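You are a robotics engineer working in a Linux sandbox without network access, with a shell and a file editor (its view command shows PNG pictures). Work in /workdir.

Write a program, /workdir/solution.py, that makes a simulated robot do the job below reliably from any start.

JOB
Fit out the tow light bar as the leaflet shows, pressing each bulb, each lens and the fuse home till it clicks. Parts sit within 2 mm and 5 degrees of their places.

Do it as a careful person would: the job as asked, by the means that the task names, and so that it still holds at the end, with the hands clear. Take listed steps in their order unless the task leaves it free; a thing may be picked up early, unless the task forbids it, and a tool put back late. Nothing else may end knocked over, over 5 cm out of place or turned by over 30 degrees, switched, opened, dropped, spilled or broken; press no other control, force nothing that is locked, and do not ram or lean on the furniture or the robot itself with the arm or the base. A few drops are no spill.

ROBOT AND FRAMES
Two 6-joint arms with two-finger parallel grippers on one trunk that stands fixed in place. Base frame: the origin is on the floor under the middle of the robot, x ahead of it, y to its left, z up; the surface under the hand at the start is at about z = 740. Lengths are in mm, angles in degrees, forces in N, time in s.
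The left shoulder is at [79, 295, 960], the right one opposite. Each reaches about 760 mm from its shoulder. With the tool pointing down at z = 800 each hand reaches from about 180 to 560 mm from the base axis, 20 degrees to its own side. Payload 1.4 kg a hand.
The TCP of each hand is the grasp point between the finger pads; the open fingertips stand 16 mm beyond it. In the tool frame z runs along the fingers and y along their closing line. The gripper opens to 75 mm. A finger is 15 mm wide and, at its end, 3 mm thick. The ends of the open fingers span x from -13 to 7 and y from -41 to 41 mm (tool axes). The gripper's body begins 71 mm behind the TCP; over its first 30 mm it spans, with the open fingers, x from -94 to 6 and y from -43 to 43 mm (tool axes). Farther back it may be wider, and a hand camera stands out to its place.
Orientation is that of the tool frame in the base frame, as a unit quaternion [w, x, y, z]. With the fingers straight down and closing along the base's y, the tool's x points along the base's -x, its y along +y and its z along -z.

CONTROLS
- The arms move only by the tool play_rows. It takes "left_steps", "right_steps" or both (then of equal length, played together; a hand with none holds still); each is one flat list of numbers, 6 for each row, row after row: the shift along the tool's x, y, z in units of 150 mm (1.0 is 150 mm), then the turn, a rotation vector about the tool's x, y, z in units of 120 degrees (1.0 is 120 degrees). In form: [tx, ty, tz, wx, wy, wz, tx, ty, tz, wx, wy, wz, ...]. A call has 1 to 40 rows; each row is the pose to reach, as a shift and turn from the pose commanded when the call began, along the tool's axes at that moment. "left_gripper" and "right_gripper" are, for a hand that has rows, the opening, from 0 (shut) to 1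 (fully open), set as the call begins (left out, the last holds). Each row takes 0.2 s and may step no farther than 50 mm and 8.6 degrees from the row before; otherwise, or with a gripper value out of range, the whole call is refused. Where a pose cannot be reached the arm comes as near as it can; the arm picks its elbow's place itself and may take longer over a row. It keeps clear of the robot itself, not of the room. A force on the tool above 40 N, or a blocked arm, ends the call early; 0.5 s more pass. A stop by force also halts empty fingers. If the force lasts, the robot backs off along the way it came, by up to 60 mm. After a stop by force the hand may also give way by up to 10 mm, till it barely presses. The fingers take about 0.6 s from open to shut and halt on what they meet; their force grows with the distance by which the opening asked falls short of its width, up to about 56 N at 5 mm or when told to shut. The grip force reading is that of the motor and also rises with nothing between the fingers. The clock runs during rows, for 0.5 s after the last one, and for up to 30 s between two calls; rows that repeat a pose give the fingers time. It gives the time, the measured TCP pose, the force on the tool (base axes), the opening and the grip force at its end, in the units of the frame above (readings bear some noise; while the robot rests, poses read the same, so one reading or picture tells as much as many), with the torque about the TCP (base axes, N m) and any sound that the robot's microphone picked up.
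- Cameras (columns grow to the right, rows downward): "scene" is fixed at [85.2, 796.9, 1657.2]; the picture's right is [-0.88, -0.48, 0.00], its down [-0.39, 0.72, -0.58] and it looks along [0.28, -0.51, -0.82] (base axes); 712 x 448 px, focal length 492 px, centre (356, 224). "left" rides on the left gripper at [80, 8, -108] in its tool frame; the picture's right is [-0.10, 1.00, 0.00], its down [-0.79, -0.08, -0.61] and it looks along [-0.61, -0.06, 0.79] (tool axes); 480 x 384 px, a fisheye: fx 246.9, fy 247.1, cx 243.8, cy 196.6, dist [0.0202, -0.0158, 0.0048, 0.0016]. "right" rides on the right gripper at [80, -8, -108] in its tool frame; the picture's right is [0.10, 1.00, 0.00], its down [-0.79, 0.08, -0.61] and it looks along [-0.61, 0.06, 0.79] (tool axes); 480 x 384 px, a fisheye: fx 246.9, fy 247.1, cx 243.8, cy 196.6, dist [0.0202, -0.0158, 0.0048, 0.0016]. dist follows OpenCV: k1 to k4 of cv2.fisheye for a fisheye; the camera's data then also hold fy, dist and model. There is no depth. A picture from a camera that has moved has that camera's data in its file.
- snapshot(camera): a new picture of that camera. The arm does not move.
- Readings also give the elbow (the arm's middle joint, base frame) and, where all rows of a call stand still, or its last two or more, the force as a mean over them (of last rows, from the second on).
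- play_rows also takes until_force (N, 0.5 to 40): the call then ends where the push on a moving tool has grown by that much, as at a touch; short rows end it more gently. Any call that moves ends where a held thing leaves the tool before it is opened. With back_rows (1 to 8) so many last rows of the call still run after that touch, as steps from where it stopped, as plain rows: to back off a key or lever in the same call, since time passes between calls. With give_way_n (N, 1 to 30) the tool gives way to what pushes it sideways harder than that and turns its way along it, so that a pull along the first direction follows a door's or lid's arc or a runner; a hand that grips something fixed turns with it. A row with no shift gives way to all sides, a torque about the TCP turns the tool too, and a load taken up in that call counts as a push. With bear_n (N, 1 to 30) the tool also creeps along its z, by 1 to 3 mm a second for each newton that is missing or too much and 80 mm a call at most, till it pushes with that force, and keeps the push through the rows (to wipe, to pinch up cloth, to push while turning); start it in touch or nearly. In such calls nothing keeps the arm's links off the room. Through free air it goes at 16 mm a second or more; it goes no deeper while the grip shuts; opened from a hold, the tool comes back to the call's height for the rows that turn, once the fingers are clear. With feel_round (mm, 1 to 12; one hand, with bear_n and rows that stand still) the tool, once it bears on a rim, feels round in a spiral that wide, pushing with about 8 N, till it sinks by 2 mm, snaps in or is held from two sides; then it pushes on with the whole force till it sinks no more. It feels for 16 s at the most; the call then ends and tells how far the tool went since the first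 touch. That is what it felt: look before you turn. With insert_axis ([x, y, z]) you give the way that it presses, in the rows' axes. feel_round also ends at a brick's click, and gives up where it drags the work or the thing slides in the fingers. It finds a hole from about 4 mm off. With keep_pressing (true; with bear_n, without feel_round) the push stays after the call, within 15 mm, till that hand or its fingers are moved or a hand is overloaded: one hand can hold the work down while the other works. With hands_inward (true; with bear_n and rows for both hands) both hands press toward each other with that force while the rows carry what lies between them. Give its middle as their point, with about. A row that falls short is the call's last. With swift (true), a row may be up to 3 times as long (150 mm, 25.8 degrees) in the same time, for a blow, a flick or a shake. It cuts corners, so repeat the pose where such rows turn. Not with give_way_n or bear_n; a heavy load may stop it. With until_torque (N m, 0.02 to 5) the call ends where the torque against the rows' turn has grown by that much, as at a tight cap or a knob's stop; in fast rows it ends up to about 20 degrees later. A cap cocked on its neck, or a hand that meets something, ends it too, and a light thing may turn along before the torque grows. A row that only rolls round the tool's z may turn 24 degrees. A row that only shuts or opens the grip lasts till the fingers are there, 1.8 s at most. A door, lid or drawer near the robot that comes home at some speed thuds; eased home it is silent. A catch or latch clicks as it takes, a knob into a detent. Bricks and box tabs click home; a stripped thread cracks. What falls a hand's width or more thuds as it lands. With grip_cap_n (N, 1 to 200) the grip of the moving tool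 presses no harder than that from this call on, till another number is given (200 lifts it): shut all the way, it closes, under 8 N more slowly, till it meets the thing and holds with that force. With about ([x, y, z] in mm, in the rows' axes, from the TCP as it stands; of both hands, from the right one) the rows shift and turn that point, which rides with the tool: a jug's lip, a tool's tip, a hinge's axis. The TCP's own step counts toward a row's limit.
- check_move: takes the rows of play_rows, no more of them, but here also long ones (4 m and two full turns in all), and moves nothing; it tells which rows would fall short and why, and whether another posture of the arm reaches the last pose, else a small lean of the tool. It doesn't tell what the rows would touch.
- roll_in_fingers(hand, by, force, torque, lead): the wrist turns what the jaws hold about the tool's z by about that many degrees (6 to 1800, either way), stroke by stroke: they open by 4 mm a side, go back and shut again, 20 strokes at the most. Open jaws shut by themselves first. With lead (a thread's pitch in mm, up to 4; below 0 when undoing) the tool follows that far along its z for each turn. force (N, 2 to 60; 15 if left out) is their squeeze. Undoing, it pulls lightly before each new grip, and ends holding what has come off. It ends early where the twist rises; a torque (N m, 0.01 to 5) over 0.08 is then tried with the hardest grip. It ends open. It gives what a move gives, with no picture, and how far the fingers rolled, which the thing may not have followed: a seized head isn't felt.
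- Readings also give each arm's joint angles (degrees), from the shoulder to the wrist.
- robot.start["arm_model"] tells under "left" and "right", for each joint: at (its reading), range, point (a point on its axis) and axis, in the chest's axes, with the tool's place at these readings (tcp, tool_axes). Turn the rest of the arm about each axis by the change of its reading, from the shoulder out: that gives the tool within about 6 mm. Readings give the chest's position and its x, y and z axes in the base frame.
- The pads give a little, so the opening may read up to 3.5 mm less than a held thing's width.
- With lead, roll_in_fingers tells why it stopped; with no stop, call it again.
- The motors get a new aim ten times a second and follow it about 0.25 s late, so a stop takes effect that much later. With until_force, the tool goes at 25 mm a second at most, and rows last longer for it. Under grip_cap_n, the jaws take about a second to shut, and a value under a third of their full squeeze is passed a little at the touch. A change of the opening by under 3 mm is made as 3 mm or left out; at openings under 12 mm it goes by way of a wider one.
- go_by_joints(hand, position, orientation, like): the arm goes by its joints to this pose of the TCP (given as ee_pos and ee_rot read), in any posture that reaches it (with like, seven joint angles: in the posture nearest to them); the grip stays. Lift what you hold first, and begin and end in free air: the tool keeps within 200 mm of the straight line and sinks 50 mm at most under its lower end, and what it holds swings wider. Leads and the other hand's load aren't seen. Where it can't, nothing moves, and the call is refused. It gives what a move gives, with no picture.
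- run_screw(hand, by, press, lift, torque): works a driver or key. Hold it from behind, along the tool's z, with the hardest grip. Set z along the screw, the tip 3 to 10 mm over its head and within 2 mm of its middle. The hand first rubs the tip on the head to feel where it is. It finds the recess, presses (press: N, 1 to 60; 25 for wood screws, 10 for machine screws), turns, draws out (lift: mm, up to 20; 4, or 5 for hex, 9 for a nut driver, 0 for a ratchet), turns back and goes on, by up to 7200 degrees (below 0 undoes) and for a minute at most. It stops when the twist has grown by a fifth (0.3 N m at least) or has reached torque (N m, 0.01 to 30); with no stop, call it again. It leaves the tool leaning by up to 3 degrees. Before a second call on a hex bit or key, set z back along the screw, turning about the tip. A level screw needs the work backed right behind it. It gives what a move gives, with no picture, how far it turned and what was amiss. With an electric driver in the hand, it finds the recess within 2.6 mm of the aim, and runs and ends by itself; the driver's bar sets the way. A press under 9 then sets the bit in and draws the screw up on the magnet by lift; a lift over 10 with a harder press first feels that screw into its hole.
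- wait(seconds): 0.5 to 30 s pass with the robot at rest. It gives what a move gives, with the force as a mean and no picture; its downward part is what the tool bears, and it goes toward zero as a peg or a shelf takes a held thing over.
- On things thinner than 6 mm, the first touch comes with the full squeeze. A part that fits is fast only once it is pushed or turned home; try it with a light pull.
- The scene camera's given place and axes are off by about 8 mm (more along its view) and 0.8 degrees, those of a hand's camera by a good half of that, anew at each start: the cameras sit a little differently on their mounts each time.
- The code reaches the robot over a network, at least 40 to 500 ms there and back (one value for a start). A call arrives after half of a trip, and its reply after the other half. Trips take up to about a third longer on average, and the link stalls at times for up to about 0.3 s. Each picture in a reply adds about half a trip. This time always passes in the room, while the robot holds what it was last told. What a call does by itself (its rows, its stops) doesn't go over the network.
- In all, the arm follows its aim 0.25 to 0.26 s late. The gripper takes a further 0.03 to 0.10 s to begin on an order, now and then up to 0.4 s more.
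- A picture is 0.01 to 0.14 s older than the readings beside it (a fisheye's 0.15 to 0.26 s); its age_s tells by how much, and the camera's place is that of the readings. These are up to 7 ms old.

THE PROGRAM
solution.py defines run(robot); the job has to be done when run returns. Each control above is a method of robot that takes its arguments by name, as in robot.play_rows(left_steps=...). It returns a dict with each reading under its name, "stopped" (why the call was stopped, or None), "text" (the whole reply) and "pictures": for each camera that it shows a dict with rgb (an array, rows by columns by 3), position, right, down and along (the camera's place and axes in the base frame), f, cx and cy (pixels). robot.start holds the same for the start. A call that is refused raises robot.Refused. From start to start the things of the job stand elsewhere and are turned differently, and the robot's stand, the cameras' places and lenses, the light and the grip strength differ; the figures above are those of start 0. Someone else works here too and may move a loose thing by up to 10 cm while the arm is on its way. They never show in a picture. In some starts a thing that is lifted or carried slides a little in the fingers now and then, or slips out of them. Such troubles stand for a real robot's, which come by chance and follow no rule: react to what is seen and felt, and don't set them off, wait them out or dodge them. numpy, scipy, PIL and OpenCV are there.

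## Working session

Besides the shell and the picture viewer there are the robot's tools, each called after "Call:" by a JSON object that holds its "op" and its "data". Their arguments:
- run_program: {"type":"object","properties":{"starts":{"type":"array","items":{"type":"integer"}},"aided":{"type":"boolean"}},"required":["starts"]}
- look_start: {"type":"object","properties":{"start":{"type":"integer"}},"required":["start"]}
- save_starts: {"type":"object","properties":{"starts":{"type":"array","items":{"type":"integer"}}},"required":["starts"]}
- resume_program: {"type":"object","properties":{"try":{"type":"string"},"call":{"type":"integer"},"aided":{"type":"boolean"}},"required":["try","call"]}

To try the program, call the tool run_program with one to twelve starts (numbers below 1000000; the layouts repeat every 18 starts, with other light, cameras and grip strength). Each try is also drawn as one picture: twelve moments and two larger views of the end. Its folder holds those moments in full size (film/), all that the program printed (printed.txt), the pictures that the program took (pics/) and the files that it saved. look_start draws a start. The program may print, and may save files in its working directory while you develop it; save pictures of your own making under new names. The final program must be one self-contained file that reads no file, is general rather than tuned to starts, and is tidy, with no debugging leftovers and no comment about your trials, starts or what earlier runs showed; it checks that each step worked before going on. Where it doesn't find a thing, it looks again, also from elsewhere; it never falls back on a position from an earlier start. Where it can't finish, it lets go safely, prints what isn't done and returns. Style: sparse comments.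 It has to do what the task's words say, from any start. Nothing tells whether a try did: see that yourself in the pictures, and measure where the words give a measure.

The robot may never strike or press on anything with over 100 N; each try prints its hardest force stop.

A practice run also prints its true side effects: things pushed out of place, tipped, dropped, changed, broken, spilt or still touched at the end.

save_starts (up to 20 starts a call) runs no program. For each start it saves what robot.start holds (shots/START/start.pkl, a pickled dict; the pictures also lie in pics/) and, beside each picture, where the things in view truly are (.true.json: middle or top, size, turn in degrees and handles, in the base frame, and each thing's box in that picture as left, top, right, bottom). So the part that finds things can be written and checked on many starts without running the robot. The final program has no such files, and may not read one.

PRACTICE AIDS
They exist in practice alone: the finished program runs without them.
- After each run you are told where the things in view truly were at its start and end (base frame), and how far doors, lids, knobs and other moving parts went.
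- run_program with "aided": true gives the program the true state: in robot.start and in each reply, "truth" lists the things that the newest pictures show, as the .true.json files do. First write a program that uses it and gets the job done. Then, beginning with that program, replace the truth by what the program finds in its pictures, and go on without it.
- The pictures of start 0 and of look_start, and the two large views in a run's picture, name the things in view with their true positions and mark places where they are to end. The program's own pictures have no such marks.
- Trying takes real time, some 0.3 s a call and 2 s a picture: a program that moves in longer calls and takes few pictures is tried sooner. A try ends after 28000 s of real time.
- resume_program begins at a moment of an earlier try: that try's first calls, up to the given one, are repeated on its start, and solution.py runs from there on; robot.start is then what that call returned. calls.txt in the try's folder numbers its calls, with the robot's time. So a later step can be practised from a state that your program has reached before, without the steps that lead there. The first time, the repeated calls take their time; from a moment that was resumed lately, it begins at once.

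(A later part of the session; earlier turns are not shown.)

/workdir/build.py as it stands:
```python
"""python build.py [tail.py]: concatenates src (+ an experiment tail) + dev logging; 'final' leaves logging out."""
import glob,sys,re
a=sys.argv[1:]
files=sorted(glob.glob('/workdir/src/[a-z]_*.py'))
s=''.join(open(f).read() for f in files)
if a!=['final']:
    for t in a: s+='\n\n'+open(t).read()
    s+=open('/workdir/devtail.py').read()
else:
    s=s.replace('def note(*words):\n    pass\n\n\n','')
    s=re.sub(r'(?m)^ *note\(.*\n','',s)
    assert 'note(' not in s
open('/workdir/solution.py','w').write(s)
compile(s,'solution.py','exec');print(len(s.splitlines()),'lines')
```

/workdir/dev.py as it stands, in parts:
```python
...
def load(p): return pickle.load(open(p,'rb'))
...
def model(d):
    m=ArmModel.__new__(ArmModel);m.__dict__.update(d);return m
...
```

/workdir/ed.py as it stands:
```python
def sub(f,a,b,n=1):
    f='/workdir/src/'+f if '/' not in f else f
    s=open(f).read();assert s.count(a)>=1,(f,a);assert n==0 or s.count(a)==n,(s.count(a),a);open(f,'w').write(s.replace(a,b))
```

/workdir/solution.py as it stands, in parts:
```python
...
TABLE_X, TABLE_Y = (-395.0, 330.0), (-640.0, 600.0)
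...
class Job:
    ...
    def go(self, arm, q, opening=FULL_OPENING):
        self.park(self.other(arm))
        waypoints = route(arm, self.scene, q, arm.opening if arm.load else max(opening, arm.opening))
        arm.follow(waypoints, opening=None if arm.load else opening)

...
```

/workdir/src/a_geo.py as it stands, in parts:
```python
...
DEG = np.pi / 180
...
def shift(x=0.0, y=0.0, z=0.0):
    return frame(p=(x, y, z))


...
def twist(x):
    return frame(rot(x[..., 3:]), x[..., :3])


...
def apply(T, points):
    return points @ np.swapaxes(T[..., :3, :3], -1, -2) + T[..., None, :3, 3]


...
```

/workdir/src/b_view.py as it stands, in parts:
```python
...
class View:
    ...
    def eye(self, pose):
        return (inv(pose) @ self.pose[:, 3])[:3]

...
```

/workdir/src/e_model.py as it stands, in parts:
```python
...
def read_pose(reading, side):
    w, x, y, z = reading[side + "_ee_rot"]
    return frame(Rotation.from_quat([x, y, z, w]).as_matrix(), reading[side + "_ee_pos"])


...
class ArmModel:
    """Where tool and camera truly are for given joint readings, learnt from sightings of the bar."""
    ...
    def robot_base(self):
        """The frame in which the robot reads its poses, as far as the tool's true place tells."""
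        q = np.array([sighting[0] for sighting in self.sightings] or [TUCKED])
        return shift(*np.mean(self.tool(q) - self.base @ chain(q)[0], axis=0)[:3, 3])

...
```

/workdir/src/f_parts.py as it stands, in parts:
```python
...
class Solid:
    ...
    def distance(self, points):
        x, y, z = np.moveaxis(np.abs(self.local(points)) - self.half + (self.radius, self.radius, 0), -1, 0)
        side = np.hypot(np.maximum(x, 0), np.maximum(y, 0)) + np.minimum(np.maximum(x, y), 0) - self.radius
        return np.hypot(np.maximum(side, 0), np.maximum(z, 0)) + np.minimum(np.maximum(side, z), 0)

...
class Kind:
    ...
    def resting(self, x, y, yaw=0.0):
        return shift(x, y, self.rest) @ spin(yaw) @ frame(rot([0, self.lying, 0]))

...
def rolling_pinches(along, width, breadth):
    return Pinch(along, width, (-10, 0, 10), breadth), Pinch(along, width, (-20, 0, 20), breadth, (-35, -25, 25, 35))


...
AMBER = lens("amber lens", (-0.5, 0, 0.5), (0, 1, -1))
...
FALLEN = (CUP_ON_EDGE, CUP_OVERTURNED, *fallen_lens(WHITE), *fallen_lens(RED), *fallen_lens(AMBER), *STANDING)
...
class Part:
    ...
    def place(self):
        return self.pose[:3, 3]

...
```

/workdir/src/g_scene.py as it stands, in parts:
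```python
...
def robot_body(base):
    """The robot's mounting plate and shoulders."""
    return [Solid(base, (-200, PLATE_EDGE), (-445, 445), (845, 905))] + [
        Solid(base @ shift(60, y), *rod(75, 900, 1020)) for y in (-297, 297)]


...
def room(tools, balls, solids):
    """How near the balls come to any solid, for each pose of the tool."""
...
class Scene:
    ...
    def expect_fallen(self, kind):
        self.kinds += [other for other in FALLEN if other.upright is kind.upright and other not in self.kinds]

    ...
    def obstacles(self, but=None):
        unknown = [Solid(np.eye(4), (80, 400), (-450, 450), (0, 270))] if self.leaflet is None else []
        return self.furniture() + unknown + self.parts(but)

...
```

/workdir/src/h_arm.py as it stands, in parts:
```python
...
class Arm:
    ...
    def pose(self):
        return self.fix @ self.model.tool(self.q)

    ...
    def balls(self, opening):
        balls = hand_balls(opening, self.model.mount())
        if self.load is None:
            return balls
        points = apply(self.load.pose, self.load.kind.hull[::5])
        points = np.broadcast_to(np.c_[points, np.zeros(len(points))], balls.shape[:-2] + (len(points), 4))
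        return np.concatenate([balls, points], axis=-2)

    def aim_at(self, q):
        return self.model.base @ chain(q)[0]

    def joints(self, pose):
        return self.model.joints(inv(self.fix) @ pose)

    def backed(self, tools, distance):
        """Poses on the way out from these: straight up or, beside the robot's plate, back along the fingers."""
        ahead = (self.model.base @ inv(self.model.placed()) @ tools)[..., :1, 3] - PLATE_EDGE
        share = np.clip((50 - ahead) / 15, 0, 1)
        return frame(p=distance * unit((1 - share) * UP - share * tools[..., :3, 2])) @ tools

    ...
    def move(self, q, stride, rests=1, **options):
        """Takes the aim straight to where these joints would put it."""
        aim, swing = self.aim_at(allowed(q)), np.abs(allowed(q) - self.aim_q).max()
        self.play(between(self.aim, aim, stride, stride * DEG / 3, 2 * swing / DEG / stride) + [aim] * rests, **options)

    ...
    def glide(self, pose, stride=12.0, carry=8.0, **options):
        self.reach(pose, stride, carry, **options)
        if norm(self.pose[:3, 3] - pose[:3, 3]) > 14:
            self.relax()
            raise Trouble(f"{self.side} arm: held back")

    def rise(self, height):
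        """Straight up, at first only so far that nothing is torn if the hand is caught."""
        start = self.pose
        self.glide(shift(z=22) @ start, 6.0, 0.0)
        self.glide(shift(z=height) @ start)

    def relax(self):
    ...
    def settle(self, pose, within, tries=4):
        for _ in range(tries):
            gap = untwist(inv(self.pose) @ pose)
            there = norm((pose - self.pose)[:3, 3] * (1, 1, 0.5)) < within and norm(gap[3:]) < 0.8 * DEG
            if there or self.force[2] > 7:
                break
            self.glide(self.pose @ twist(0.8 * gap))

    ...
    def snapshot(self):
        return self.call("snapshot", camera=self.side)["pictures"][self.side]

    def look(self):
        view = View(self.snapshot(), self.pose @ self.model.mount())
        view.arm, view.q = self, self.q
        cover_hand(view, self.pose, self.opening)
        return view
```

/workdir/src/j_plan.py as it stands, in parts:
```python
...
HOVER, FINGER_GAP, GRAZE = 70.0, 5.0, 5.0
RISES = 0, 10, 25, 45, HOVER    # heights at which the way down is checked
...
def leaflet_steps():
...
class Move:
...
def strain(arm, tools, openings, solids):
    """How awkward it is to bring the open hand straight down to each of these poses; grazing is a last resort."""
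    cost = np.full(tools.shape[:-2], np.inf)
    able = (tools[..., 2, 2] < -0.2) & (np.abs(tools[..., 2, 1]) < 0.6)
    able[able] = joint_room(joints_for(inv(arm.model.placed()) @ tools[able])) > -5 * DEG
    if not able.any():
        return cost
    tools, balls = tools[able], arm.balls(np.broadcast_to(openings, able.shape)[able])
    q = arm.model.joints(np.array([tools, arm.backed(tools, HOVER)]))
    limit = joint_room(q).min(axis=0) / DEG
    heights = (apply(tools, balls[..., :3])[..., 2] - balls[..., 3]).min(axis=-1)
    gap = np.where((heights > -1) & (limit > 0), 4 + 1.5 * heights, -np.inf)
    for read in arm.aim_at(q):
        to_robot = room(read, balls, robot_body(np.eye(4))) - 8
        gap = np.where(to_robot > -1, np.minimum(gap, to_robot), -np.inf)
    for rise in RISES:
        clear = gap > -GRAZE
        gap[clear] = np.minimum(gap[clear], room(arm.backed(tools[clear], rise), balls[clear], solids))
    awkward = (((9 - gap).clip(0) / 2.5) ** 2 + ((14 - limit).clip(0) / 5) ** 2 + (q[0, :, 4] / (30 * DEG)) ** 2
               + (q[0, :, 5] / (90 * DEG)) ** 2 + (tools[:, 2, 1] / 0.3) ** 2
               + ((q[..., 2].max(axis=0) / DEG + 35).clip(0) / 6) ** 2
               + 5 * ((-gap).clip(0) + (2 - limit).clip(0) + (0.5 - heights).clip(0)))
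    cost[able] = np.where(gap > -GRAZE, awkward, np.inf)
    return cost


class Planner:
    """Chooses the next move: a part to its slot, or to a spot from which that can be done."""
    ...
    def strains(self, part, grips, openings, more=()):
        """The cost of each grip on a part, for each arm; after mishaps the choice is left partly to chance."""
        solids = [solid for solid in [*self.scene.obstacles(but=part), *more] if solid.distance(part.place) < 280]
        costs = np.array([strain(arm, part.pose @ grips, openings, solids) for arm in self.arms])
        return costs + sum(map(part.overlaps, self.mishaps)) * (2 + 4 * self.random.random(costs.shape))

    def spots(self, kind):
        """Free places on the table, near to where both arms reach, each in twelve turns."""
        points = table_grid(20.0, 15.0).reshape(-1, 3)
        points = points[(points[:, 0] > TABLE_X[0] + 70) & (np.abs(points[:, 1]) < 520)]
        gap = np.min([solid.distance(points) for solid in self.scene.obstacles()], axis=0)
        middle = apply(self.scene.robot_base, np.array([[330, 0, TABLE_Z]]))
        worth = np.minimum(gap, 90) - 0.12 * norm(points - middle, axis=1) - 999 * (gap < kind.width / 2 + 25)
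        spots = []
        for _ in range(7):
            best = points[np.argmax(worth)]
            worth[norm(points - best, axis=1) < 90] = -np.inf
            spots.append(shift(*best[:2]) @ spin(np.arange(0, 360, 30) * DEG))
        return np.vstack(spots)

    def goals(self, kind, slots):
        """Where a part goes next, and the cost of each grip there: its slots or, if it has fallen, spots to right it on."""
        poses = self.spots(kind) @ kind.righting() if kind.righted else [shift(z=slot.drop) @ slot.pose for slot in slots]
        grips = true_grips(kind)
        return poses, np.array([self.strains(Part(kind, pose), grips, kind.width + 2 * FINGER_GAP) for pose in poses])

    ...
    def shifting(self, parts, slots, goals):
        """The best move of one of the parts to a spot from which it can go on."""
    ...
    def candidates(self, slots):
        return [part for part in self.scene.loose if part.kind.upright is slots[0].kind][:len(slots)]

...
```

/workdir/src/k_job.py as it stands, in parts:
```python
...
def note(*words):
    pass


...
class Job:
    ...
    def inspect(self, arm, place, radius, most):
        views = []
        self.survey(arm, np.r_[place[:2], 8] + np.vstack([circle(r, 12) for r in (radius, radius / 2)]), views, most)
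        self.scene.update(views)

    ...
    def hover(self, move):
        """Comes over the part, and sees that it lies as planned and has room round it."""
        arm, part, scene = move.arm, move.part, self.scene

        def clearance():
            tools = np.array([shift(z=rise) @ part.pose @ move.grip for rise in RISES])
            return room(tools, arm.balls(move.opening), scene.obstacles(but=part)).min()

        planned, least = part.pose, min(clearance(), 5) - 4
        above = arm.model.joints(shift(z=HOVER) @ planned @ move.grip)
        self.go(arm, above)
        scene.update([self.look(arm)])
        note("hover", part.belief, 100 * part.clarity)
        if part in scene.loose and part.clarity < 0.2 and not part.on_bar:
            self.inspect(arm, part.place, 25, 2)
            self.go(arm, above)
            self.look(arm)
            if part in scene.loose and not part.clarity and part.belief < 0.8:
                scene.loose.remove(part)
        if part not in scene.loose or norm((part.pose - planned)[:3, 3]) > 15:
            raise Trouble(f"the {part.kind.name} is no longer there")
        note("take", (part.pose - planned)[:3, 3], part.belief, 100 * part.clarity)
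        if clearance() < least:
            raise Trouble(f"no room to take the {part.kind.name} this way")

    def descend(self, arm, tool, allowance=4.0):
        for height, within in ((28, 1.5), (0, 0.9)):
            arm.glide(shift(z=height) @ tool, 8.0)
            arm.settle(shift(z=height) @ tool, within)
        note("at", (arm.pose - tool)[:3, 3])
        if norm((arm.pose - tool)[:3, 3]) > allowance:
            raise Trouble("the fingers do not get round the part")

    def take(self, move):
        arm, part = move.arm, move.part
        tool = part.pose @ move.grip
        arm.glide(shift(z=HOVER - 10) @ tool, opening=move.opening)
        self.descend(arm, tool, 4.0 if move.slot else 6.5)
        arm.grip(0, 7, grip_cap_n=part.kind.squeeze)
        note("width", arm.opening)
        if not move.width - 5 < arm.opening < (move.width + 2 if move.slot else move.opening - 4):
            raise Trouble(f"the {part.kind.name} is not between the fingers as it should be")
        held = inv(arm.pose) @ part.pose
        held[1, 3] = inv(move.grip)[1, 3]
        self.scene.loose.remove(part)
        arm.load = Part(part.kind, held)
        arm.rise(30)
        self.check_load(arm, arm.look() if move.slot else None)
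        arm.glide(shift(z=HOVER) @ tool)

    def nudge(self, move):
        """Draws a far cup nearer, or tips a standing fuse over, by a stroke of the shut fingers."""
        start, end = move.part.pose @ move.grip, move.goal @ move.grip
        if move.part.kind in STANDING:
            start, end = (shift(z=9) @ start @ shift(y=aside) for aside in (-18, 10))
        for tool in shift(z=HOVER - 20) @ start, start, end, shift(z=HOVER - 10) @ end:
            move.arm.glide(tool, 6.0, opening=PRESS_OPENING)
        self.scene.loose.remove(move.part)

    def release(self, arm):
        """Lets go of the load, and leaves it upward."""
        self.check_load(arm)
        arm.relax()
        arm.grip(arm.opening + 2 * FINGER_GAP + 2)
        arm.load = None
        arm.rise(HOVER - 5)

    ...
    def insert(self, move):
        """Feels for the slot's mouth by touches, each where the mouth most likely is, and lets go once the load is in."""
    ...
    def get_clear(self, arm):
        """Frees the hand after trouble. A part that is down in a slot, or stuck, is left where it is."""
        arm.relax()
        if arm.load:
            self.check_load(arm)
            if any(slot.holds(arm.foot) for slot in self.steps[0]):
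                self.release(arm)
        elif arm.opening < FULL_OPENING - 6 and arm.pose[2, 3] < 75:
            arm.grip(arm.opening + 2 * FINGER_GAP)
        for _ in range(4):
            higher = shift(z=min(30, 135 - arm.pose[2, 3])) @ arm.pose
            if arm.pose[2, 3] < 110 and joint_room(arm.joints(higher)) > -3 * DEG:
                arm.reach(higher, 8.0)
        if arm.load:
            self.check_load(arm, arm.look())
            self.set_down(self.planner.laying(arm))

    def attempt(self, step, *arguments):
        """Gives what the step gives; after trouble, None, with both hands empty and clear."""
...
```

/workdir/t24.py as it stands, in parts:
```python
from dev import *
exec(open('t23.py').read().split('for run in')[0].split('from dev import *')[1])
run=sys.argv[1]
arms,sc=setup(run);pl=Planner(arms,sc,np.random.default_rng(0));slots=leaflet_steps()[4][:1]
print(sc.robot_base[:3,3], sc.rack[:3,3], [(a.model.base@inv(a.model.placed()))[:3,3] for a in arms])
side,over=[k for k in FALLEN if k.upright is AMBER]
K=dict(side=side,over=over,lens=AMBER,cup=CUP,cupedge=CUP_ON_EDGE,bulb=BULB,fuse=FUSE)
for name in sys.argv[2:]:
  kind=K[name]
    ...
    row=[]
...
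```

```bash
cd /workdir; cat > /tmp/e4.py <<'E'
import sys; sys.path.insert(0,'/workdir')
from ed import sub
sub('k_job.py','np.array([shift(z=rise) @ part.pose @ move.grip for rise in RISES])','np.array([arm.backed(part.pose @ move.grip, rise) for rise in RISES])')
sub('k_job.py','above = arm.model.joints(shift(z=HOVER) @ planned @ move.grip)','above = arm.model.joints(arm.backed(planned @ move.grip, HOVER))')
sub('k_job.py','''            arm.glide(shift(z=height) @ tool, 8.0)
            arm.settle(shift(z=height) @ tool, within)
''','''            arm.glide(arm.backed(tool, height), 8.0)
            arm.settle(arm.backed(tool, height), within)
''')
sub('k_job.py','arm.glide(shift(z=HOVER - 10) @ tool, opening=move.opening)','arm.glide(arm.backed(tool, HOVER - 10), opening=move.opening)')
sub('k_job.py','''        arm.glide(shift(z=HOVER) @ tool)

    def nudge''','''        arm.glide(arm.backed(tool, HOVER))

    def nudge''')
sub('k_job.py','for tool in shift(z=HOVER - 20) @ start, start, end, shift(z=HOVER - 10) @ end:','for tool in move.arm.backed(start, HOVER - 20), start, end, move.arm.backed(end, HOVER - 10):')
sub('k_job.py','higher = shift(z=min(30, 135 - arm.pose[2, 3])) @ arm.pose','higher = arm.backed(arm.pose, min(30, 135 - arm.pose[2, 3]))')
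sub('h_arm.py','''        """Straight up, at first only so far that nothing is torn if the hand is caught."""
        start = self.pose
        self.glide(shift(z=22) @ start, 6.0, 0.0)
        self.glide(shift(z=height) @ start)
''','''        """Backs out, at first only so far that nothing is torn if the hand is caught."""
        start = self.pose
        self.glide(self.backed(start, 22), 6.0, 0.0)
        self.glide(self.backed(start, height))
''')
sub('j_plan.py','to bring the open hand straight down to each of these poses','to bring the open hand down to each of these poses')
E
python /tmp/e4.py; awk '{printf "%s%s", ($4=="snapshot"?"S":"."), (NR%50==0?" "NR"\n":"")}' runs/037_start511/calls.txt | sed -n 13,20p; head -3 runs/037_start511/calls.txt
awk '{printf "%s%s", ($4=="snapshot"?"S":"."), (NR%50==0?" "NR"\n":"")}' runs/035_start407/calls.txt | sed -n 15,22p; grep -n "TROUBLE\|MOVE" runs/035_start407/log.txt | tail -13 | cut -c1-160; cat x13.py | head -70
```

```text
S...............S.............S....S.S..S.S.S..... 650
.S..S..............S..............S...........S..S 700
............S.............S......S..S............. 750
....S...........S........S......S.S.S.S....S.S.S.. 800
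S.S.S.S.S.S..S.S..S.S.S.S.S..S.S...S.S.S.S.S.S..S. 850
S..S..S.S.S.S.S.S.S.S.S....S..S.S.S.S.S..S..S.S..S 900
..S.S.S.S.S.S.S.S....S.S.S.S.S.S..S.S..S..S..S.S.S 950
.S.S.S.S.S....S.S.S.S.S..S..S.S.S...S.S.S.S..S..S. 1000
1 4.9 s play_rows
2 8.1 s play_rows
3 8.5 s snapshot
.....S...........S.S..S.S........S........S....... 750
......S.......S........S.S..S.S...S......S......S. 800
S.S.S.S.........S.......S...S.......S..S.......... 850
S..S.S.......S..S.S.S.S...S......S..S............. 900
S.............S.S.S.S.S.S..S.S..S...S.S.S..S.S.S.. 950
S..S.S....S.S.S.S.S.S.S..S.S...S.S.S.S.S.S..S.S..S 1000
....S.S.S.S.S..S.S..S..S..S.S.S..S.S..S.S.S..S.... 1050
S.S.S.S.S.S.S.S.S..S.S.S.S.S..S.S.S.S....S.S.S.S.S 1100
431:873 MOVE amber lens [-195.8 183.2 16.5] right 0.04 amber lens 1 20.00
452:911 TROUBLE no amber lens is in sight and in reach
471:956 TROUBLE no amber lens is in sight and in reach
490:1000 TROUBLE no amber lens is in sight and in reach
509:1046 TROUBLE no amber lens is in sight and in reach
528:1087 TROUBLE no amber lens is in sight and in reach
547:1130 TROUBLE no amber lens is in sight and in reach
566:1174 TROUBLE no amber lens is in sight and in reach
585:1217 TROUBLE no amber lens is in sight and in reach
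604:1259 TROUBLE no amber lens is in sight and in reach
623:1301 TROUBLE no amber lens is in sight and in reach
642:1346 TROUBLE no amber lens is in sight and in reach
661:1389 TROUBLE no amber lens is in sight and in reach
# experiment: forced drags of far-ish cups, then the cups are fitted with drops over the bar's near edge
SAB = dict(n=0)
_begin, _insert, _look = Job.begin, Job.insert, Job.look
def look(self, arm):
    view = _look(self, arm)
    NOTES.setdefault('views', []).append((len(ROBOT.log), arm.side, view.pose.copy(), arm.pose.copy(), arm.opening))
    return view
def begin(self):
    global HOOKS
    _begin(self)
    self.steps = self.steps[:1]
    self.planner.rescuing = lambda steps: Move(np.inf)
    rnd = SAB['rnd'] = np.random.default_rng(int(abs(self.arms[0].robot.start['left_ee_pos'][0] * 10)))
    every, done = HOOKS, 0
    reach = lambda p: min(norm((p.pose - a.model.placed())[:2, 3]) for a in self.arms)
    for cup in sorted(self.planner.candidates(self.steps[0]), key=reach)[::-1]:
        for _ in range(2):
            if cup not in self.scene.loose or done >= 3: break
            roll = rnd.choice([0, 1, 2, 3, 4, 0, 4])
            HOOKS = every[[10 + roll, 15 + roll]]
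            move = self.planner.dragging(cup)
            if move.cost > 40: break
            before = cup.place.copy()
            note("DRAG", cup.place, reach(cup), move.arm.side, move.cost, (roll - 2) * 22, np.arccos(-(cup.pose @ move.grip)[2, 2]) / DEG, (move.goal - cup.pose)[:2, 3])
            self.attempt(self.carry, move)
            near = sorted(self.scene.loose, key=lambda p: norm(p.place - move.goal[:3, 3]))[0]
            note("DRAGGED", near.kind.name, near.place - before, near.belief, near is cup)
            cup, done = near, done + 1
    HOOKS = every
    return True
def insert(self, move):
    arm, slot, rnd = move.arm, move.slot, SAB['rnd']
    SAB['n'] += 1
    if SAB['n'] not in (2, 5):
        return _insert(self, move)
    self.go(arm, arm.model.joints(move.tool_at(slot.home + HOVER)))
    arm.glide(shift(rnd.uniform(-62, -48), rnd.choice([-42, 42]), rnd.uniform(0, 10)) @ move.tool_at(slot.home + HOVER))
    note("TROUBLE", "SABOTAGE", slot.name, arm.foot - slot.place * (1, 1, 0))
    arm.grip(arm.opening + 8, 5)
    arm.grip(0, 6)
    self.check_load(arm)
    raise Trouble("sabotaged")
Job.begin, Job.insert, Job.look = begin, insert, look
```

```bash
cd /workdir; cat > /tmp/e5.py <<'E'
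import sys; sys.path.insert(0,'/workdir')
from ed import sub
sub('j_plan.py','''        points = points[(points[:, 0] > TABLE_X[0] + 70) & (np.abs(points[:, 1]) < 520)]
''','''        nearest = max(TABLE_X[0], self.scene.robot_base[0, 3] + PLATE_EDGE) + 70
        points = points[(points[:, 0] > nearest) & (np.abs(points[:, 1]) < 520)]
''')
E
python /tmp/e5.py; cat > x14.py <<'E'
# experiment (resumed): an amber lens lies by the robot's plate; it is put back there a few times before it is fitted
LEFT_OVER = 0
_init0 = Job.__init__
def init0(self, robot):
    robot.start["pictures"] = {side: robot.robot.snapshot(camera=side)["pictures"][side] for side in ("left", "right")}
    _init0(self, robot)
    done = [s for slots in self.steps[:4] for s in slots] + [self.steps[4][1 - LEFT_OVER]]
    self.scene.fitted = [Part(s.kind, s.pose, 1.5) for s in done]
    self.steps = [[self.steps[4][LEFT_OVER]], self.steps[5]]
    self.scene.expect_fallen(AMBER)
Job.__init__ = init0
_begin = Job.begin
def begin(self):
    _begin(self)
    note("LOOSE", *[(p.kind.name, round(p.kind.lying / DEG), (p.place - self.scene.robot_base[:3, 3]).round(), round(p.yaw / DEG), round(p.belief, 1)) for p in self.scene.loose])
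    return True
Job.begin = begin
E
python build.py x14.py
```

```text
1997 lines
```

Call:
{"op": "resume_program", "data": {"try": "037_start511", "call": 795}}

```text
start 511: the program ran to its end; ended at 2038 s after 156 calls; force stops 0; side effects: none; picture: runs/038_start511/film.png
truly, at the start (base frame, mm): reflector cup middle [588.0, 252.0, 748.0], turned -57.0 degrees; reflector cup middle [335.0, 139.0, 748.0], turned 87.0 degrees; reflector cup middle [273.0, -473.0, 748.0], turned -152.0 degrees; reflector cup middle [292.0, 320.0, 748.0], turned -57.0 degrees; reflector cup middle [444.0, -447.0, 748.0], turned 87.0 degrees; push-in bulb middle [354.0, -75.0, 751.0], turned 104.0 degrees; amber beehive lens middle [243.0, -346.0, 768.0], turned 68.0 degrees; push-in bulb middle [250.0, 26.0, 751.0], turned -59.0 degrees; red beehive lens middle [578.0, 40.0, 768.0], turned 125.0 degrees; push-in bulb middle [267.0, -129.0, 751.0], turned -148.0 degrees; white beehive lens middle [351.0, -407.0, 768.0], turned 96.0 degrees; push-in bulb middle [259.0, -69.0, 751.0], turned -52.0 degrees; red beehive lens middle [606.0, -413.0, 768.0], turned -37.0 degrees; push-in bulb middle [407.0, -249.0, 751.0], turned 120.0 degrees; amber beehive lens middle [415.0, 203.0, 768.0], turned 152.0 degrees; green fuse middle [314.0, 25.0, 744.0], turned -13.0 degrees
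truly, at the end (base frame, mm): reflector cup middle [510.0, -186.0, 788.0], turned 41.0 degrees; amber beehive lens middle [179.0, -6.0, 763.0], turned -169.0 degrees; red beehive lens middle [510.0, 70.0, 809.0], turned 81.0 degrees; white beehive lens middle [510.0, -15.0, 809.0], turned 142.0 degrees; red beehive lens middle [510.0, -100.0, 809.0], turned 6.0 degrees; push-in bulb middle [510.0, -185.0, 806.0], turned -164.0 degrees; amber beehive lens middle [510.0, 155.0, 809.0], turned 152.0 degrees; green fuse middle [314.0, 25.0, 744.0], turned -13.0 degrees
Stopped: the table could not be surveyed
Not fitted: amber lens 1, fuse
```

```bash
cd /workdir; cat runs/038_start511/printed.txt; head -70 runs/038_start511/log.txt | cut -c1-170; grep -c . runs/038_start511/log.txt; grep TROUBLE runs/038_start511/log.txt
```

```text
Stopped: the table could not be surveyed
Not fitted: amber lens 1, fuse
3 sight left 78 0.35 71 [-40.9 -12.0 1.1]
7 sight right 119 0.38 88 [-38.0 -17.8 2.7]
11 sight left 100 0.44 81 [-38.7 -17.0 0.3]
15 sight right 119 0.42 97 [-36.8 -17.0 -4.6]
20 sight left 141 0.47 111 [-40.1 -11.1 2.7]
23 sight left 42 0.28 39 [0.1 3.1 8.5]
26 sight left 128 0.31 86 [3.6 3.5 5.0]
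29 sight left 65 0.30 61 [-0.1 2.4 4.7]
32 sight left 38 0.32 42 [1.1 0.8 4.8]
35 sight left 142 0.34 90 [3.2 4.3 4.1]
37 sight left 87 0.33 79 [-1.0 1.4 5.7]
39 sight left 130 0.40 91 [5.1 3.1 5.9]
41 sight left 82 0.35 73 [-0.8 2.2 4.3]
43 sight left 192 0.39 114 [2.7 3.3 3.6]
45 sight left 91 0.37 98 [-2.0 2.7 2.1]
47 sight left 192 0.39 125 [3.9 4.0 4.4]
49 sight left 73 0.30 57 [0.2 0.5 5.6]
51 sight left 186 0.37 115 [5.6 3.4 5.3]
53 sight left 43 0.31 43 [1.1 1.2 8.8]
56 sight left 95 0.35 80 [3.6 1.6 3.3]
59 sight left 81 0.30 52 [-0.2 1.8 6.8]
59 TROUBLE the left camera does not make out the bar
64 sight left 77 0.35 70 [-0.1 1.5 2.2]
66 sight left 81 0.32 91 [1.6 0.9 2.6]
69 sight left 90 0.39 58 [-0.3 -0.6 4.6]
72 sight left 139 0.35 107 [6.5 5.0 5.2]
75 sight left 79 0.30 77 [-1.4 3.7 0.8]
78 sight left 79 0.24 71 [-1.2 -0.4 2.7]
81 sight left 89 0.34 74 [-3.1 -0.5 7.2]
84 sight left 106 0.41 75 [5.3 1.1 5.8]
87 sight left 123 0.37 103 [0.5 -1.0 5.0]
89 sight left 81 0.31 85 [-5.9 2.8 -1.0]
91 sight left 177 0.40 123 [3.0 2.4 3.7]
93 sight left 69 0.37 60 [-1.2 -3.8 12.3]
95 sight left 165 0.33 112 [4.3 4.1 4.7]
97 sight left 78 0.27 83 [-0.7 3.1 2.9]
99 sight left 165 0.36 115 [4.5 2.1 5.6]
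101 sight left 68 0.30 67 [0.1 2.3 1.8]
103 sight left 199 0.40 121 [4.9 2.7 5.1]
103 TROUBLE the left camera does not make out the bar
108 sight left 86 0.39 77 [-1.4 0.2 2.6]
110 sight left 82 0.37 70 [3.5 1.0 5.3]
113 sight left 103 0.38 92 [-1.8 -3.0 4.8]
115 sight left 175 0.39 105 [5.3 3.0 5.4]
117 sight left 114 0.40 101 [0.3 2.5 1.9]
120 sight left 91 0.33 82 [0.3 1.2 3.6]
123 sight left 56 0.34 37 [0.9 -0.6 8.3]
126 sight left 91 0.34 71 [4.0 1.0 4.3]
129 sight left 82 0.34 70 [0.3 2.0 0.8]
132 sight left 67 0.29 63 [-3.5 1.1 0.7]
135 sight left 84 0.34 76 [-0.3 -2.5 5.1]
137 sight left 129 0.34 93 [3.3 3.5 4.4]
139 sight left 84 0.40 64 [-0.2 1.3 4.4]
142 sight left 68 0.25 66 [-3.0 -0.5 -1.0]
145 sight left 94 0.36 78 [0.7 1.1 4.2]
148 sight left 60 0.23 59 [-3.8 1.7 -5.4]
151 sight left 74 0.29 67 [-2.8 1.7 4.4]
151 TROUBLE the left camera does not make out the bar
58
59 TROUBLE the left camera does not make out the bar
103 TROUBLE the left camera does not make out the bar
151 TROUBLE the left camera does not make out the bar
```

```bash
cd /workdir; sed -n '/^def fit_bar/,$p' src/c_bar.py; diff -r src bak/src12 | grep -c '^[<>]'
```

```text
def fit_bar(view, pose, sigma, reaches, solids=()):
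    eye = view.eye(pose)
    edges = seen_from(eye, BAR_CREASES)
    keep = view.is_free(view.pixels(edges[:, :3], pose)) & (norm(edges[:, :3] - eye, axis=1) < 520)
    for solid in solids:
        keep &= ~solid.hides(eye, edges[:, :3], 1.0)
    return Fit([view], pose, lambda *_: edges[keep], sigma, reaches)


def dark_share(view, socket, level):
    """How much of the white floor round a socket is hidden by the dark mirror of a cup."""
    floor = socket + np.vstack([circle(radius, 36, BAR_TOP) for radius in (14, 17, 20)])
    floor = floor[~Solid(shift(*socket), *rod(11, 0, SOCKET_TOP + 1)).hides(view.pose[:3, 3], floor, 2)]
    inside, around = (view.colours(pixels[view.is_free(pixels)])[:, 2]
                      for pixels in map(view.pixels, (floor, socket + circle(35, 48, BAR_TOP))))
    return np.mean(inside < level * np.percentile(around, 75)) if min(len(inside), len(around)) > 15 else 0.0


def ring_pairs(view):
    """Pairs of neighbouring black rings, best first, from a plan view at their height."""
    cell, xs, ys = 2.0, np.arange(-260, 260, 2.0), np.arange(-700, 700, 2.0)
    grid = np.stack(np.broadcast_arrays(xs[:, None], ys, RING_Z), -1)
    plan = (view.colours(view.pixels(grid)) @ COOL).astype(np.float32)
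    radius = cell * np.hypot(*(np.indices((37, 37)) - 18))
    ring = -np.exp(-((radius - 28) / 4) ** 2) - 0.7 * (radius < 9)
    match = cv2.matchTemplate(plan, ring.astype(np.float32), cv2.TM_CCOEFF)
    peaks = np.argwhere(match == cv2.dilate(match, np.ones((21, 21))))
    peaks = peaks[np.argsort(-match[tuple(peaks.T)])[:25]]
    centres, scores = grid[tuple(peaks.T + 18)], match[tuple(peaks.T)]
    pairs = [(min(scores[i], scores[k]), i, k) for i, k in itertools.permutations(range(len(peaks)), 2)
             if 68 < centres[k, 1] - centres[i, 1] < 104 and abs(centres[k, 0] - centres[i, 0]) < 30]
    return [(centres[i], centres[k]) for _, i, k in sorted(pairs, reverse=True)]


def search_bar(view):
    """Fits of the bar, a socket apart from each other, when the view's pose is only roughly known."""
    eye, guesses = view.pose[:3, 3], [np.eye(4)]
    for a, b in ring_pairs(view)[:3]:
        a, b = (eye + (p - eye) * PITCH / norm(b - a) for p in (a, b))
        turn = spin(np.arctan2(a[0] - b[0], b[1] - a[1]))
        guesses += [shift(*a) @ turn @ shift(*-(socket + RING_Z * UP)) for socket in SOCKETS[:4]]
    sigma = [10, 10, 10, 0.05, 0.05, 0.05]
    best = max((fit_bar(view, guess, sigma, (8, 5, 3, 2)) for guess in guesses), key=lambda fit: fit.hits)
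    return [fit_bar(view, best.pose @ shift(y=n * PITCH), sigma, (6, 4, 3, 2, 1.5, 1.5)) for n in range(-3, 4)]
53
```

```bash
cd /workdir; cat > x14.py <<'E'
# experiment (resumed): an amber lens lies by the robot's plate; it is put back there a few times before it is fitted
LEFT_OVER, ROUNDS = 0, 4
_init0, _fit_bar = Job.__init__, fit_bar
FITTED = []
def fit_bar(view, pose, sigma, reaches, solids=()):
    return _fit_bar(view, pose, sigma, reaches, solids or FITTED)
def init0(self, robot):
    robot.start["pictures"] = {side: robot.robot.snapshot(camera=side)["pictures"][side] for side in ("left", "right")}
    _init0(self, robot)
    done = [s for slots in self.steps[:4] for s in slots] + [self.steps[4][1 - LEFT_OVER]]
    self.scene.fitted = [Part(s.kind, s.pose, 1.5) for s in done]
    FITTED.extend(self.scene.parts())
    self.steps = [[self.steps[4][LEFT_OVER]], self.steps[5]]
    self.scene.expect_fallen(AMBER)
Job.__init__ = init0
_begin = Job.begin
def loose(self):
    note("LOOSE", *[(p.kind.name, round(p.kind.lying / DEG), (p.place - self.scene.robot_base[:3, 3]).round(), round(p.yaw / DEG), round(p.belief, 1)) for p in self.scene.loose])
def put_back(self, part, rnd):
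    kind, best = part.kind, Move(np.inf)
    grips, widths, openings, roughness = self.planner.rough[kind]
    solids, takes = self.scene.obstacles(but=part), self.planner.strains(part, grips, openings) + roughness
    for _ in range(30):
        x, y = self.scene.robot_base[:2, 3] + (rnd.uniform(174, 196), rnd.uniform(-250, 250))
        goal = kind.resting(x, y, rnd.uniform(0, 2 * np.pi))
        costs = takes + [strain(arm, goal @ grips, openings, solids) for arm in self.arms]
        if costs.min() < 22:
            a, n = np.unravel_index(np.argmin(costs), costs.shape)
            break
    arm, move = self.arms[a], Move(costs.min(), self.arms[a], part, grips[n], widths[n], openings[n], goal)
    note("PUT BACK", goal[:3, 3] - self.scene.robot_base[:3, 3], Part(kind, goal).yaw / DEG, move.cost, arm.side)
    self.place = part.place
    self.hover(move)
    self.take(move)
    tool = move.goal @ inv(arm.load.pose)
    self.go(arm, arm.model.joints(arm.backed(tool, HOVER)))
    self.look(arm)
    arm.glide(arm.backed(tool, 12))
    arm.glide(tool, 4.0)
    self.release(arm)
    self.place = goal[:3, 3]
    self.inspect(arm, self.place, 130, 4)
def begin(self):
    _begin(self)
    rnd, slots, rounds = np.random.default_rng(5), self.steps[0], 0
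    for _ in range(4 * ROUNDS):
        loose(self)
        parts = self.planner.candidates(slots)
        if parts and parts[0].place[0] - self.scene.robot_base[0, 3] > 225:
            if rounds == ROUNDS or not parts[0].kind.sideways: break
            rounds += 1
            self.attempt(put_back, self, parts[0], rnd)
        elif parts:
            move = self.planner.shifting(parts, slots, self.planner.goals(parts[0].kind, slots))
            if move.part is None:
                note("NO WAY"); break
            tool = move.part.pose @ move.grip
            note("FETCH", move.arm.side, move.cost, np.arccos(-tool[2, 2]) / DEG, np.arcsin(tool[2, 1]) / DEG, move.goal[:3, 3])
            if not self.attempt(self.carry, move):
                self.planner.mishaps.append(copy.copy(move.part))
                self.attempt(self.inspect, move.arm, self.place, 130, 4)
        else:
            self.attempt(self.search)
    self.planner.mishaps = []
    return True
Job.begin = begin
E
python build.py x14.py
```

```text
2046 lines
```

Call:
{"op": "resume_program", "data": {"try": "037_start511", "call": 795}}

```text
start 511: the program ran to its end; ended at 3824 s after 869 calls; force stops 0; side effects: none; picture: runs/039_start511/film.png
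truly, at the start (base frame, mm): reflector cup middle [588.0, 252.0, 748.0], turned -57.0 degrees; reflector cup middle [335.0, 139.0, 748.0], turned 87.0 degrees; reflector cup middle [273.0, -473.0, 748.0], turned -152.0 degrees; reflector cup middle [292.0, 320.0, 748.0], turned -57.0 degrees; reflector cup middle [444.0, -447.0, 748.0], turned 87.0 degrees; push-in bulb middle [354.0, -75.0, 751.0], turned 104.0 degrees; amber beehive lens middle [243.0, -346.0, 768.0], turned 68.0 degrees; push-in bulb middle [250.0, 26.0, 751.0], turned -59.0 degrees; red beehive lens middle [578.0, 40.0, 768.0], turned 125.0 degrees; push-in bulb middle [267.0, -129.0, 751.0], turned -148.0 degrees; white beehive lens middle [351.0, -407.0, 768.0], turned 96.0 degrees; push-in bulb middle [259.0, -69.0, 751.0], turned -52.0 degrees; red beehive lens middle [606.0, -413.0, 768.0], turned -37.0 degrees; push-in bulb middle [407.0, -249.0, 751.0], turned 120.0 degrees; amber beehive lens middle [415.0, 203.0, 768.0], turned 152.0 degrees; green fuse middle [314.0, 25.0, 744.0], turned -13.0 degrees
truly, at the end (base frame, mm): reflector cup middle [510.0, -186.0, 788.0], turned 41.0 degrees; amber beehive lens middle [179.0, -6.0, 763.0], turned -169.0 degrees; red beehive lens middle [510.0, 70.0, 809.0], turned 81.0 degrees; white beehive lens middle [510.0, -15.0, 809.0], turned 142.0 degrees; red beehive lens middle [510.0, -100.0, 809.0], turned 6.0 degrees; push-in bulb middle [510.0, -185.0, 806.0], turned -164.0 degrees; amber beehive lens middle [510.0, 155.0, 809.0], turned 152.0 degrees; green fuse middle [314.0, 25.0, 744.0], turned -13.0 degrees
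Stopped: no amber lens could be fitted
Not fitted: amber lens 1, fuse
```

```bash
cd /workdir; grep -v " bar \| sight " runs/039_start511/log.txt | head -8 | cut -c1-260; cat > t25.py <<'E'
from dev import *
def setup(run,at):
    S=load(f'runs/{run}/states.pkl'); st=S[sorted(S)[at]]; arms=[]
    for side in('left','right'):
        a=Arm.__new__(Arm);a.side=side;a.load=None;m=ArmModel.__new__(ArmModel);d=st[side]
        m.base,m.values,m.guess=d['base'],d['values'],d['guess'];m.given_mount=inv(twist(m.values[18:]))@d['mount'];a.model=m;arms.append(a)
    sc=Scene(st['base']);sc.rack,sc.leaflet=st['rack'],st['leaflet']
    return arms,sc,st
if __name__=='__main__':
  for at in (110,200,400,800):
    arms,sc,st=setup('039_start511',at)
    print(at,sc.robot_base[:3,3],[(n,(p[:3,3]-sc.robot_base[:3,3]).round(),round(np.arccos(p[2,2])/DEG),round(np.arctan2(-p[0,1],p[1,1])/DEG)) for n,p in st['loose']])
E
python t25.py
```

```text
87 LOOSE ('fuse', 90, array([312.,  20., 746.]), -104, np.float64(13.4)) ('amber lens', 105, array([178.,   8., 768.]), -74, np.float64(8.7))
87 FETCH right 33.42 43.66 -35.02 [-175.0 -260.0 26.7]
90 hover 1.42 0.00
98 take [-3.0 -0.3 0.0] 2.30 28.29
100 TROUBLE right arm: right hand out of reach, approached as far as the arm can: row 4 (row 4: the arm would meet the robot's body; short by 7.0 mm and 0.0 degrees)
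113 LOOSE ('amber lens', 105, array([175.,   7., 769.]), -73, np.float64(5.5)) ('fuse', 90, array([312.,  21., 746.]), -103, np.float64(5.4))
113 NO WAY
198 MOVE amber lens [-333.9 20.6 26.8] right 36.39 [-175.0 -260.0 26.7] 43.68
110 [-510.95   13.66 -741.77] [('fuse', array([311.,  22., 746.]), 90, -103), ('amber lens', array([175.,   7., 768.]), 105, -74)]
200 [-510.95   13.66 -741.77] [('fuse', array([313.,  20., 746.]), 90, -104), ('amber lens', array([177.,   7., 769.]), 105, -74)]
400 [-510.95   13.66 -741.77] [('amber lens', array([175.,   7., 768.]), 105, -74), ('fuse', array([312.,  20., 746.]), 90, -104)]
800 [-510.95   13.66 -741.77] [('amber lens', array([176.,   6., 768.]), 105, -75), ('fuse', array([312.,  21., 747.]), 90, -104)]
```

```bash
cd /workdir; cat > /tmp/e6.py <<'E'
import sys; sys.path.insert(0,'/workdir')
from ed import sub
sub('f_parts.py','(-35, -25, 25, 35))','(-48, -40, -28, 28, 40, 48))')
sub('j_plan.py','np.abs(tools[..., 2, 1]) < 0.6','np.abs(tools[..., 2, 1]) < 0.76')
E
python /tmp/e6.py; cat > t26.py <<'E'
from t25 import *
arms,sc,st=setup('039_start511',200)
pl=Planner(arms,sc,np.random.default_rng(0));slots=leaflet_steps()[4][:1]
side,over=[k for k in FALLEN if k.upright is AMBER]
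pose=[p for n,p in st['loose'] if 'amber' in n][0]
p=Part(side,pose);sc.loose=[p]
grips,_,openings,rough=pl.rough[side]
c=pl.strains(p,grips,openings)+rough
for i in np.argsort(c.ravel())[:8]:
    a,n=np.unravel_index(i,c.shape);arm=arms[a];t=p.pose@grips[n];b=arm.balls(openings[n])
    q=arm.model.joints(np.array([arm.backed(t,d) for d in RISES]))
    print(arm.side,round(c[a,n],1),'rough',round(rough[n],1),'lean',round(np.arccos(-t[2,2])/DEG),'slope',round(np.arcsin(t[2,1])/DEG),'plate',room(arm.aim_at(q),b,robot_body(np.eye(4))),'up6',room(shift(z=6)@arm.aim_at(q),b,robot_body(np.eye(4)))[0].round(1),'low',(apply(t,b[:,:3])[:,2]-b[:,3]).min().round(1),q[0]/DEG)
t=time.time();m=pl.shifting([p],slots,pl.goals(side,slots));print(m.cost,time.time()-t)
S,L=load('runs/039_start511/calls.pkl');ST=load('runs/039_start511/states.pkl')
for n in range(96,102):
    d=ST[n]['right'];r=read_pose(L[n-1][2],'right') if 'right_ee_pos' in L[n-1][2] else None
    print(n,L[n][0],'aim',d['aim'][:3,3],'read',r[:3,3],'plate aim',room(d['aim'][None],arms[1].balls(68),robot_body(np.eye(4))),'read',room(r[None],arms[1].balls(68),robot_body(np.eye(4))), L[n][2].get('right_grip_width'))
E
python t26.py; python t24.py 036_start414 side cupedge
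```

```text
right 15.3 rough 2.0 lean 57 slope 48 plate [15.09 19.36 23.04 27.77 37.05] up6 12.3 low 0.5 [ 48.05  39.5  -83.03 -68.23  54.95 -53.01]
right 15.4 rough 2.0 lean 61 slope 48 plate [16.13 19.93 24.66 28.9  36.27] up6 13.2 low 0.5 [ 45.71  42.49 -91.17 -57.13  60.43 -49.12]
right 15.8 rough 2.0 lean 66 slope 48 plate [16.34 19.61 25.2  30.12 35.98] up6 12.9 low 0.6 [ 43.56  45.11 -99.79 -42.89  65.75 -42.67]
right 16.3 rough 2.0 lean 62 slope 40 plate [11.26 13.86 18.99 25.57 30.82] up6 8.1 low 2.1 [  44.66   50.61 -106.97  -31.53   62.06  -39.77]
left 16.8 rough 2.0 lean 48 slope -48 plate [10.89 15.05 19.29 21.87 32.74] up6 8.3 low 1.6 [-48.05  40.28 -82.86 -69.64 -45.97  33.25]
right 18.3 rough 2.0 lean 56 slope 40 plate [ 9.98 13.56 19.35 23.75 30.06] up6 7.7 low 2.1 [ 46.94  48.88 -99.1  -45.46  56.71 -45.36]
right 18.9 rough 2.0 lean 54 slope 48 plate [12.8  17.19 21.26 26.39 37.89] up6 9.8 low 0.6 [ 50.51  36.12 -75.   -77.64  49.46 -55.43]
right 21.0 rough 2.0 lean 51 slope -48 plate [14.51 18.46 22.71 25.59 37.91] up6 11.6 low 1.1 [ 44.39  37.73 -86.57 -78.48  39.24 113.32]
29.17522618473515 2.5057549476623535
96 play_rows aim [232.77 -33.13 898.72] read [235.4 -32.9 898.5] plate aim [53.62] read [56.3] 74.6
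97 snapshot aim [228.13   1.98 829.65] read [230.7   1.1 830.9] plate aim [28.76] read [31.17] None
[-559.66 -186.93 -744.35] [-117.  -24.    0.] [array([553.54, 189.6 , 742.8 ]), array([552.51, 191.65, 743.56])]
side 546
  160 0 [inf inf inf inf inf inf inf inf inf inf inf inf inf inf inf inf inf inf inf inf inf inf inf inf]
  170 0 [11. 11. 14. 21. 31. inf inf 19. 18. 13. 11. 15.  3.  4.  5. 14. 23. inf inf 22. 20. 22. 18. 24.]
  179 -6 [ 2.  2.  2.  6. 14. 15. 13. 15. 10.  9.  6.  4.  2.  2.  2.  3.  9. 13. 13. 15. 15. 11.  7. 11.]
  190 0 [ 3.  2.  2.  3.  5. 10.  9.  9.  6.  3.  2.  2.  2.  2.  2.  3.  4.  9.  9. 10.  8.  5.  2.  2.]
  200 0 [1. 2. 2. 2. 3. 6. 7. 5. 3. 3. 2. 2. 1. 1. 2. 2. 3. 6. 7. 7. 3. 3. 2. 2.]
  210 0 [1. 1. 2. 2. 3. 5. 5. 4. 2. 2. 2. 1. 1. 1. 2. 2. 2. 5. 5. 5. 3. 2. 2. 1.]
  169 99 [14. 16. 19. inf 28. inf inf 24. 19. 14.  9.  4.  3.  4.  9. 19. 23. inf inf 31. 24. 25. 18. 14.]
  180 200 [ 0.  1.  2.  7. 11. 12. 13. 15.  2.  1.  1.  1.  0.  0.  1.  2.  8. 12. 13. 15.  4.  1.  1.  0.]
  180 300 [ 0.  0.  2.  7. 10. 12. 12. 13.  1.  0.  0.  0.  0.  0.  0.  2.  8. 11. 12. 15.  5.  1.  0.  0.]
  180 400 [ 0.  1.  3.  8. 10. 13. 12. 13.  3.  1.  1.  0.  0.  1.  1.  3.  9. 11. 12. 15.  7.  2.  1.  1.]
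cupedge 546
  160 0 [inf inf inf inf inf inf inf 26. 27. 21. 12. 18. 14. 13. 10. 16. 25. inf inf 32. 38. inf inf inf]
  170 0 [16. 15. 10. 16. 16. 18. 15. 16. 14. 10.  7.  8.  3.  3.  3.  9. 13. 14. 15. 22. 19. 17. 11. 19.]
  179 -6 [ 3.  3.  3.  8.  9. 13. 11. 11.  8.  6.  3.  2.  3.  3.  3.  4.  8. 10. 11. 12. 10.  9.  8. 10.]
  190 0 [3. 3. 3. 4. 4. 8. 9. 7. 5. 3. 3. 2. 1. 1. 2. 3. 4. 7. 9. 8. 7. 6. 3. 2.]
  200 0 [1. 1. 2. 2. 3. 5. 5. 5. 4. 3. 2. 1. 1. 1. 2. 2. 3. 5. 5. 6. 4. 3. 3. 2.]
  210 0 [1. 1. 2. 2. 3. 5. 5. 4. 2. 2. 2. 1. 1. 1. 1. 2. 2. 5. 5. 5. 3. 2. 2. 1.]
  169 99 [inf 24. 13. 17. 18. 17. 21. 20. 13. 10.  9.  3.  2.  2.  4. 11. 12. 14. 21. 23. 18. 17. 12. 20.]
  180 200 [ 1.  1.  3.  8.  7.  9. 11. 10.  2.  2.  2.  1.  1.  1.  1.  2.  6.  8. 11. 11.  6.  2.  1.  1.]
  180 300 [ 1.  1.  3.  7.  7.  8. 10. 10.  1.  1.  1.  1.  1.  1.  1.  1.  6.  8. 10. 11.  7.  2.  1.  1.]
  180 400 [ 1.  2.  4.  7.  7.  9. 11. 10.  2.  1.  1.  1.  1.  1.  2.  2.  6.  8. 11. 11.  7.  3.  1.  1.]Traceback (most recent call last):
  File "/workdir/t26.py", line 17, in <module>
    print(n,L[n][0],'aim',d['aim'][:3,3],'read',r[:3,3],'plate aim',room(d['aim'][None],arms[1].balls(68),robot_body(np.eye(4))),'read',room(r[None],arms[1].balls(68),robot_body(np.eye(4))), L[n][2].get('right_grip_width'))
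                                                ~^^^^^^
TypeError: 'NoneType' object is not subscriptable
```

```bash
cd /workdir; cat > t27.py <<'E'
from t25 import *
arms,sc,st=setup('039_start511',200)
S,L=load('runs/039_start511/calls.pkl');ST=load('runs/039_start511/states.pkl')
arm=arms[1]
for n in range(97,104):
    name,kw,r=L[n]
    if name!='play_rows' or 'right_steps' not in kw: print(n,name);continue
    aims=ST[n]['right']['aim']@twist(np.reshape(kw['right_steps'],(-1,6))*Arm.ROW_UNITS)
    b=arm.balls(r['right_grip_width']);rd=read_pose(r,'right')
    pts=apply(aims[-1],b[:,:3]);d=robot_body(np.eye(4))[0].distance(pts)-b[:,3];k=d.argmin()
    print(n,'aims',room(aims,b,robot_body(np.eye(4))),'last',aims[-1][:3,3],'read',rd[:3,3],room(rd[None],b,robot_body(np.eye(4))),r['right_grip_width'],'ball',b[k],pts[k], r['right_elbow'])
    if 'out of reach' in r['text']: print(r['text'][:600])
E
python t27.py
```

```text
97 snapshot
98 aims [22.41 17.7  17.7 ] last [215.67   3.95 821.33] read [218.9   2.8 820.7] [20.84] 69.5 ball [  6.   -37.45  12.5   -0.  ] [180.9   -7.6  837.21] [226.1, -155.9, 1132.9]
99 aims [16.1  14.77 13.43 12.08 12.08] last [192.96   7.11 799.84] read [203.    6.8 805.7] [16.41] 69.5 ball [  6.   -41.95 -13.5   -0.  ] [173.61  -8.93 836.53] [220.1, -149.8, 1133.2]
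t: 1928.4
left_ee_pos: [188.9, 572.7, 969.0]
left_ee_rot: [0.075, -0.532, 0.842, 0.046]
left_ft_force: [-0.1, 0.4, -0.2]
left_torque: [0.01, 0.0, 0.03]
left_grip_width: 75.0
left_grasp_force: 0.1
left_joint angles: [-64.8, 6.7, 0.0, 99.1, 64.1, 89.8, -0.2]
left_elbow: [82.1, 346.0, 1221.9]
right_ee_pos: [203.0, 6.8, 805.7]
right_ee_rot: [-0.344, 0.486, 0.787, -0.16]
right_ft_force: [-0.2, 0.4, 0.4]
right_torque: [-0.02, 0.01, 0.01]
right_grip_width: 69.5
right_grasp_force: 0.0
right_joint angles: [43.1, 49.2, 0.0, 94.9, 68.4, 57.5, 96.9]
right_elbow: [220.1, -149.8, 1133.2]
right hand out of r
100 play_rows
101 aims [16.41 16.41] last [203.    6.8 805.7] read [203.1   6.7 805.8] [16.44] 69.5 ball [  6.   -40.65  -6.    -0.  ] [178.81  -7.8  836.13] [220.1, -149.8, 1133.2]
102 aims [16.22 16.22 16.56 19.94 19.94] last [219.93   4.34 830.6 ] read [217.4   4.5 827.8] [17.57] 69.5 ball [  6.   -37.45  12.5   -0.  ] [184.94  -7.21 845.98] [223.1, -156.0, 1135.0]
103 aims [19.92 19.9  19.88 19.87 19.87] last [219.86   3.84 860.76] read [217.4   3.8 858.2] [17.51] 69.5 ball [  6.   -37.45  12.5   -0.  ] [184.87  -7.72 876.15] [213.9, -164.1, 1148.2]
```

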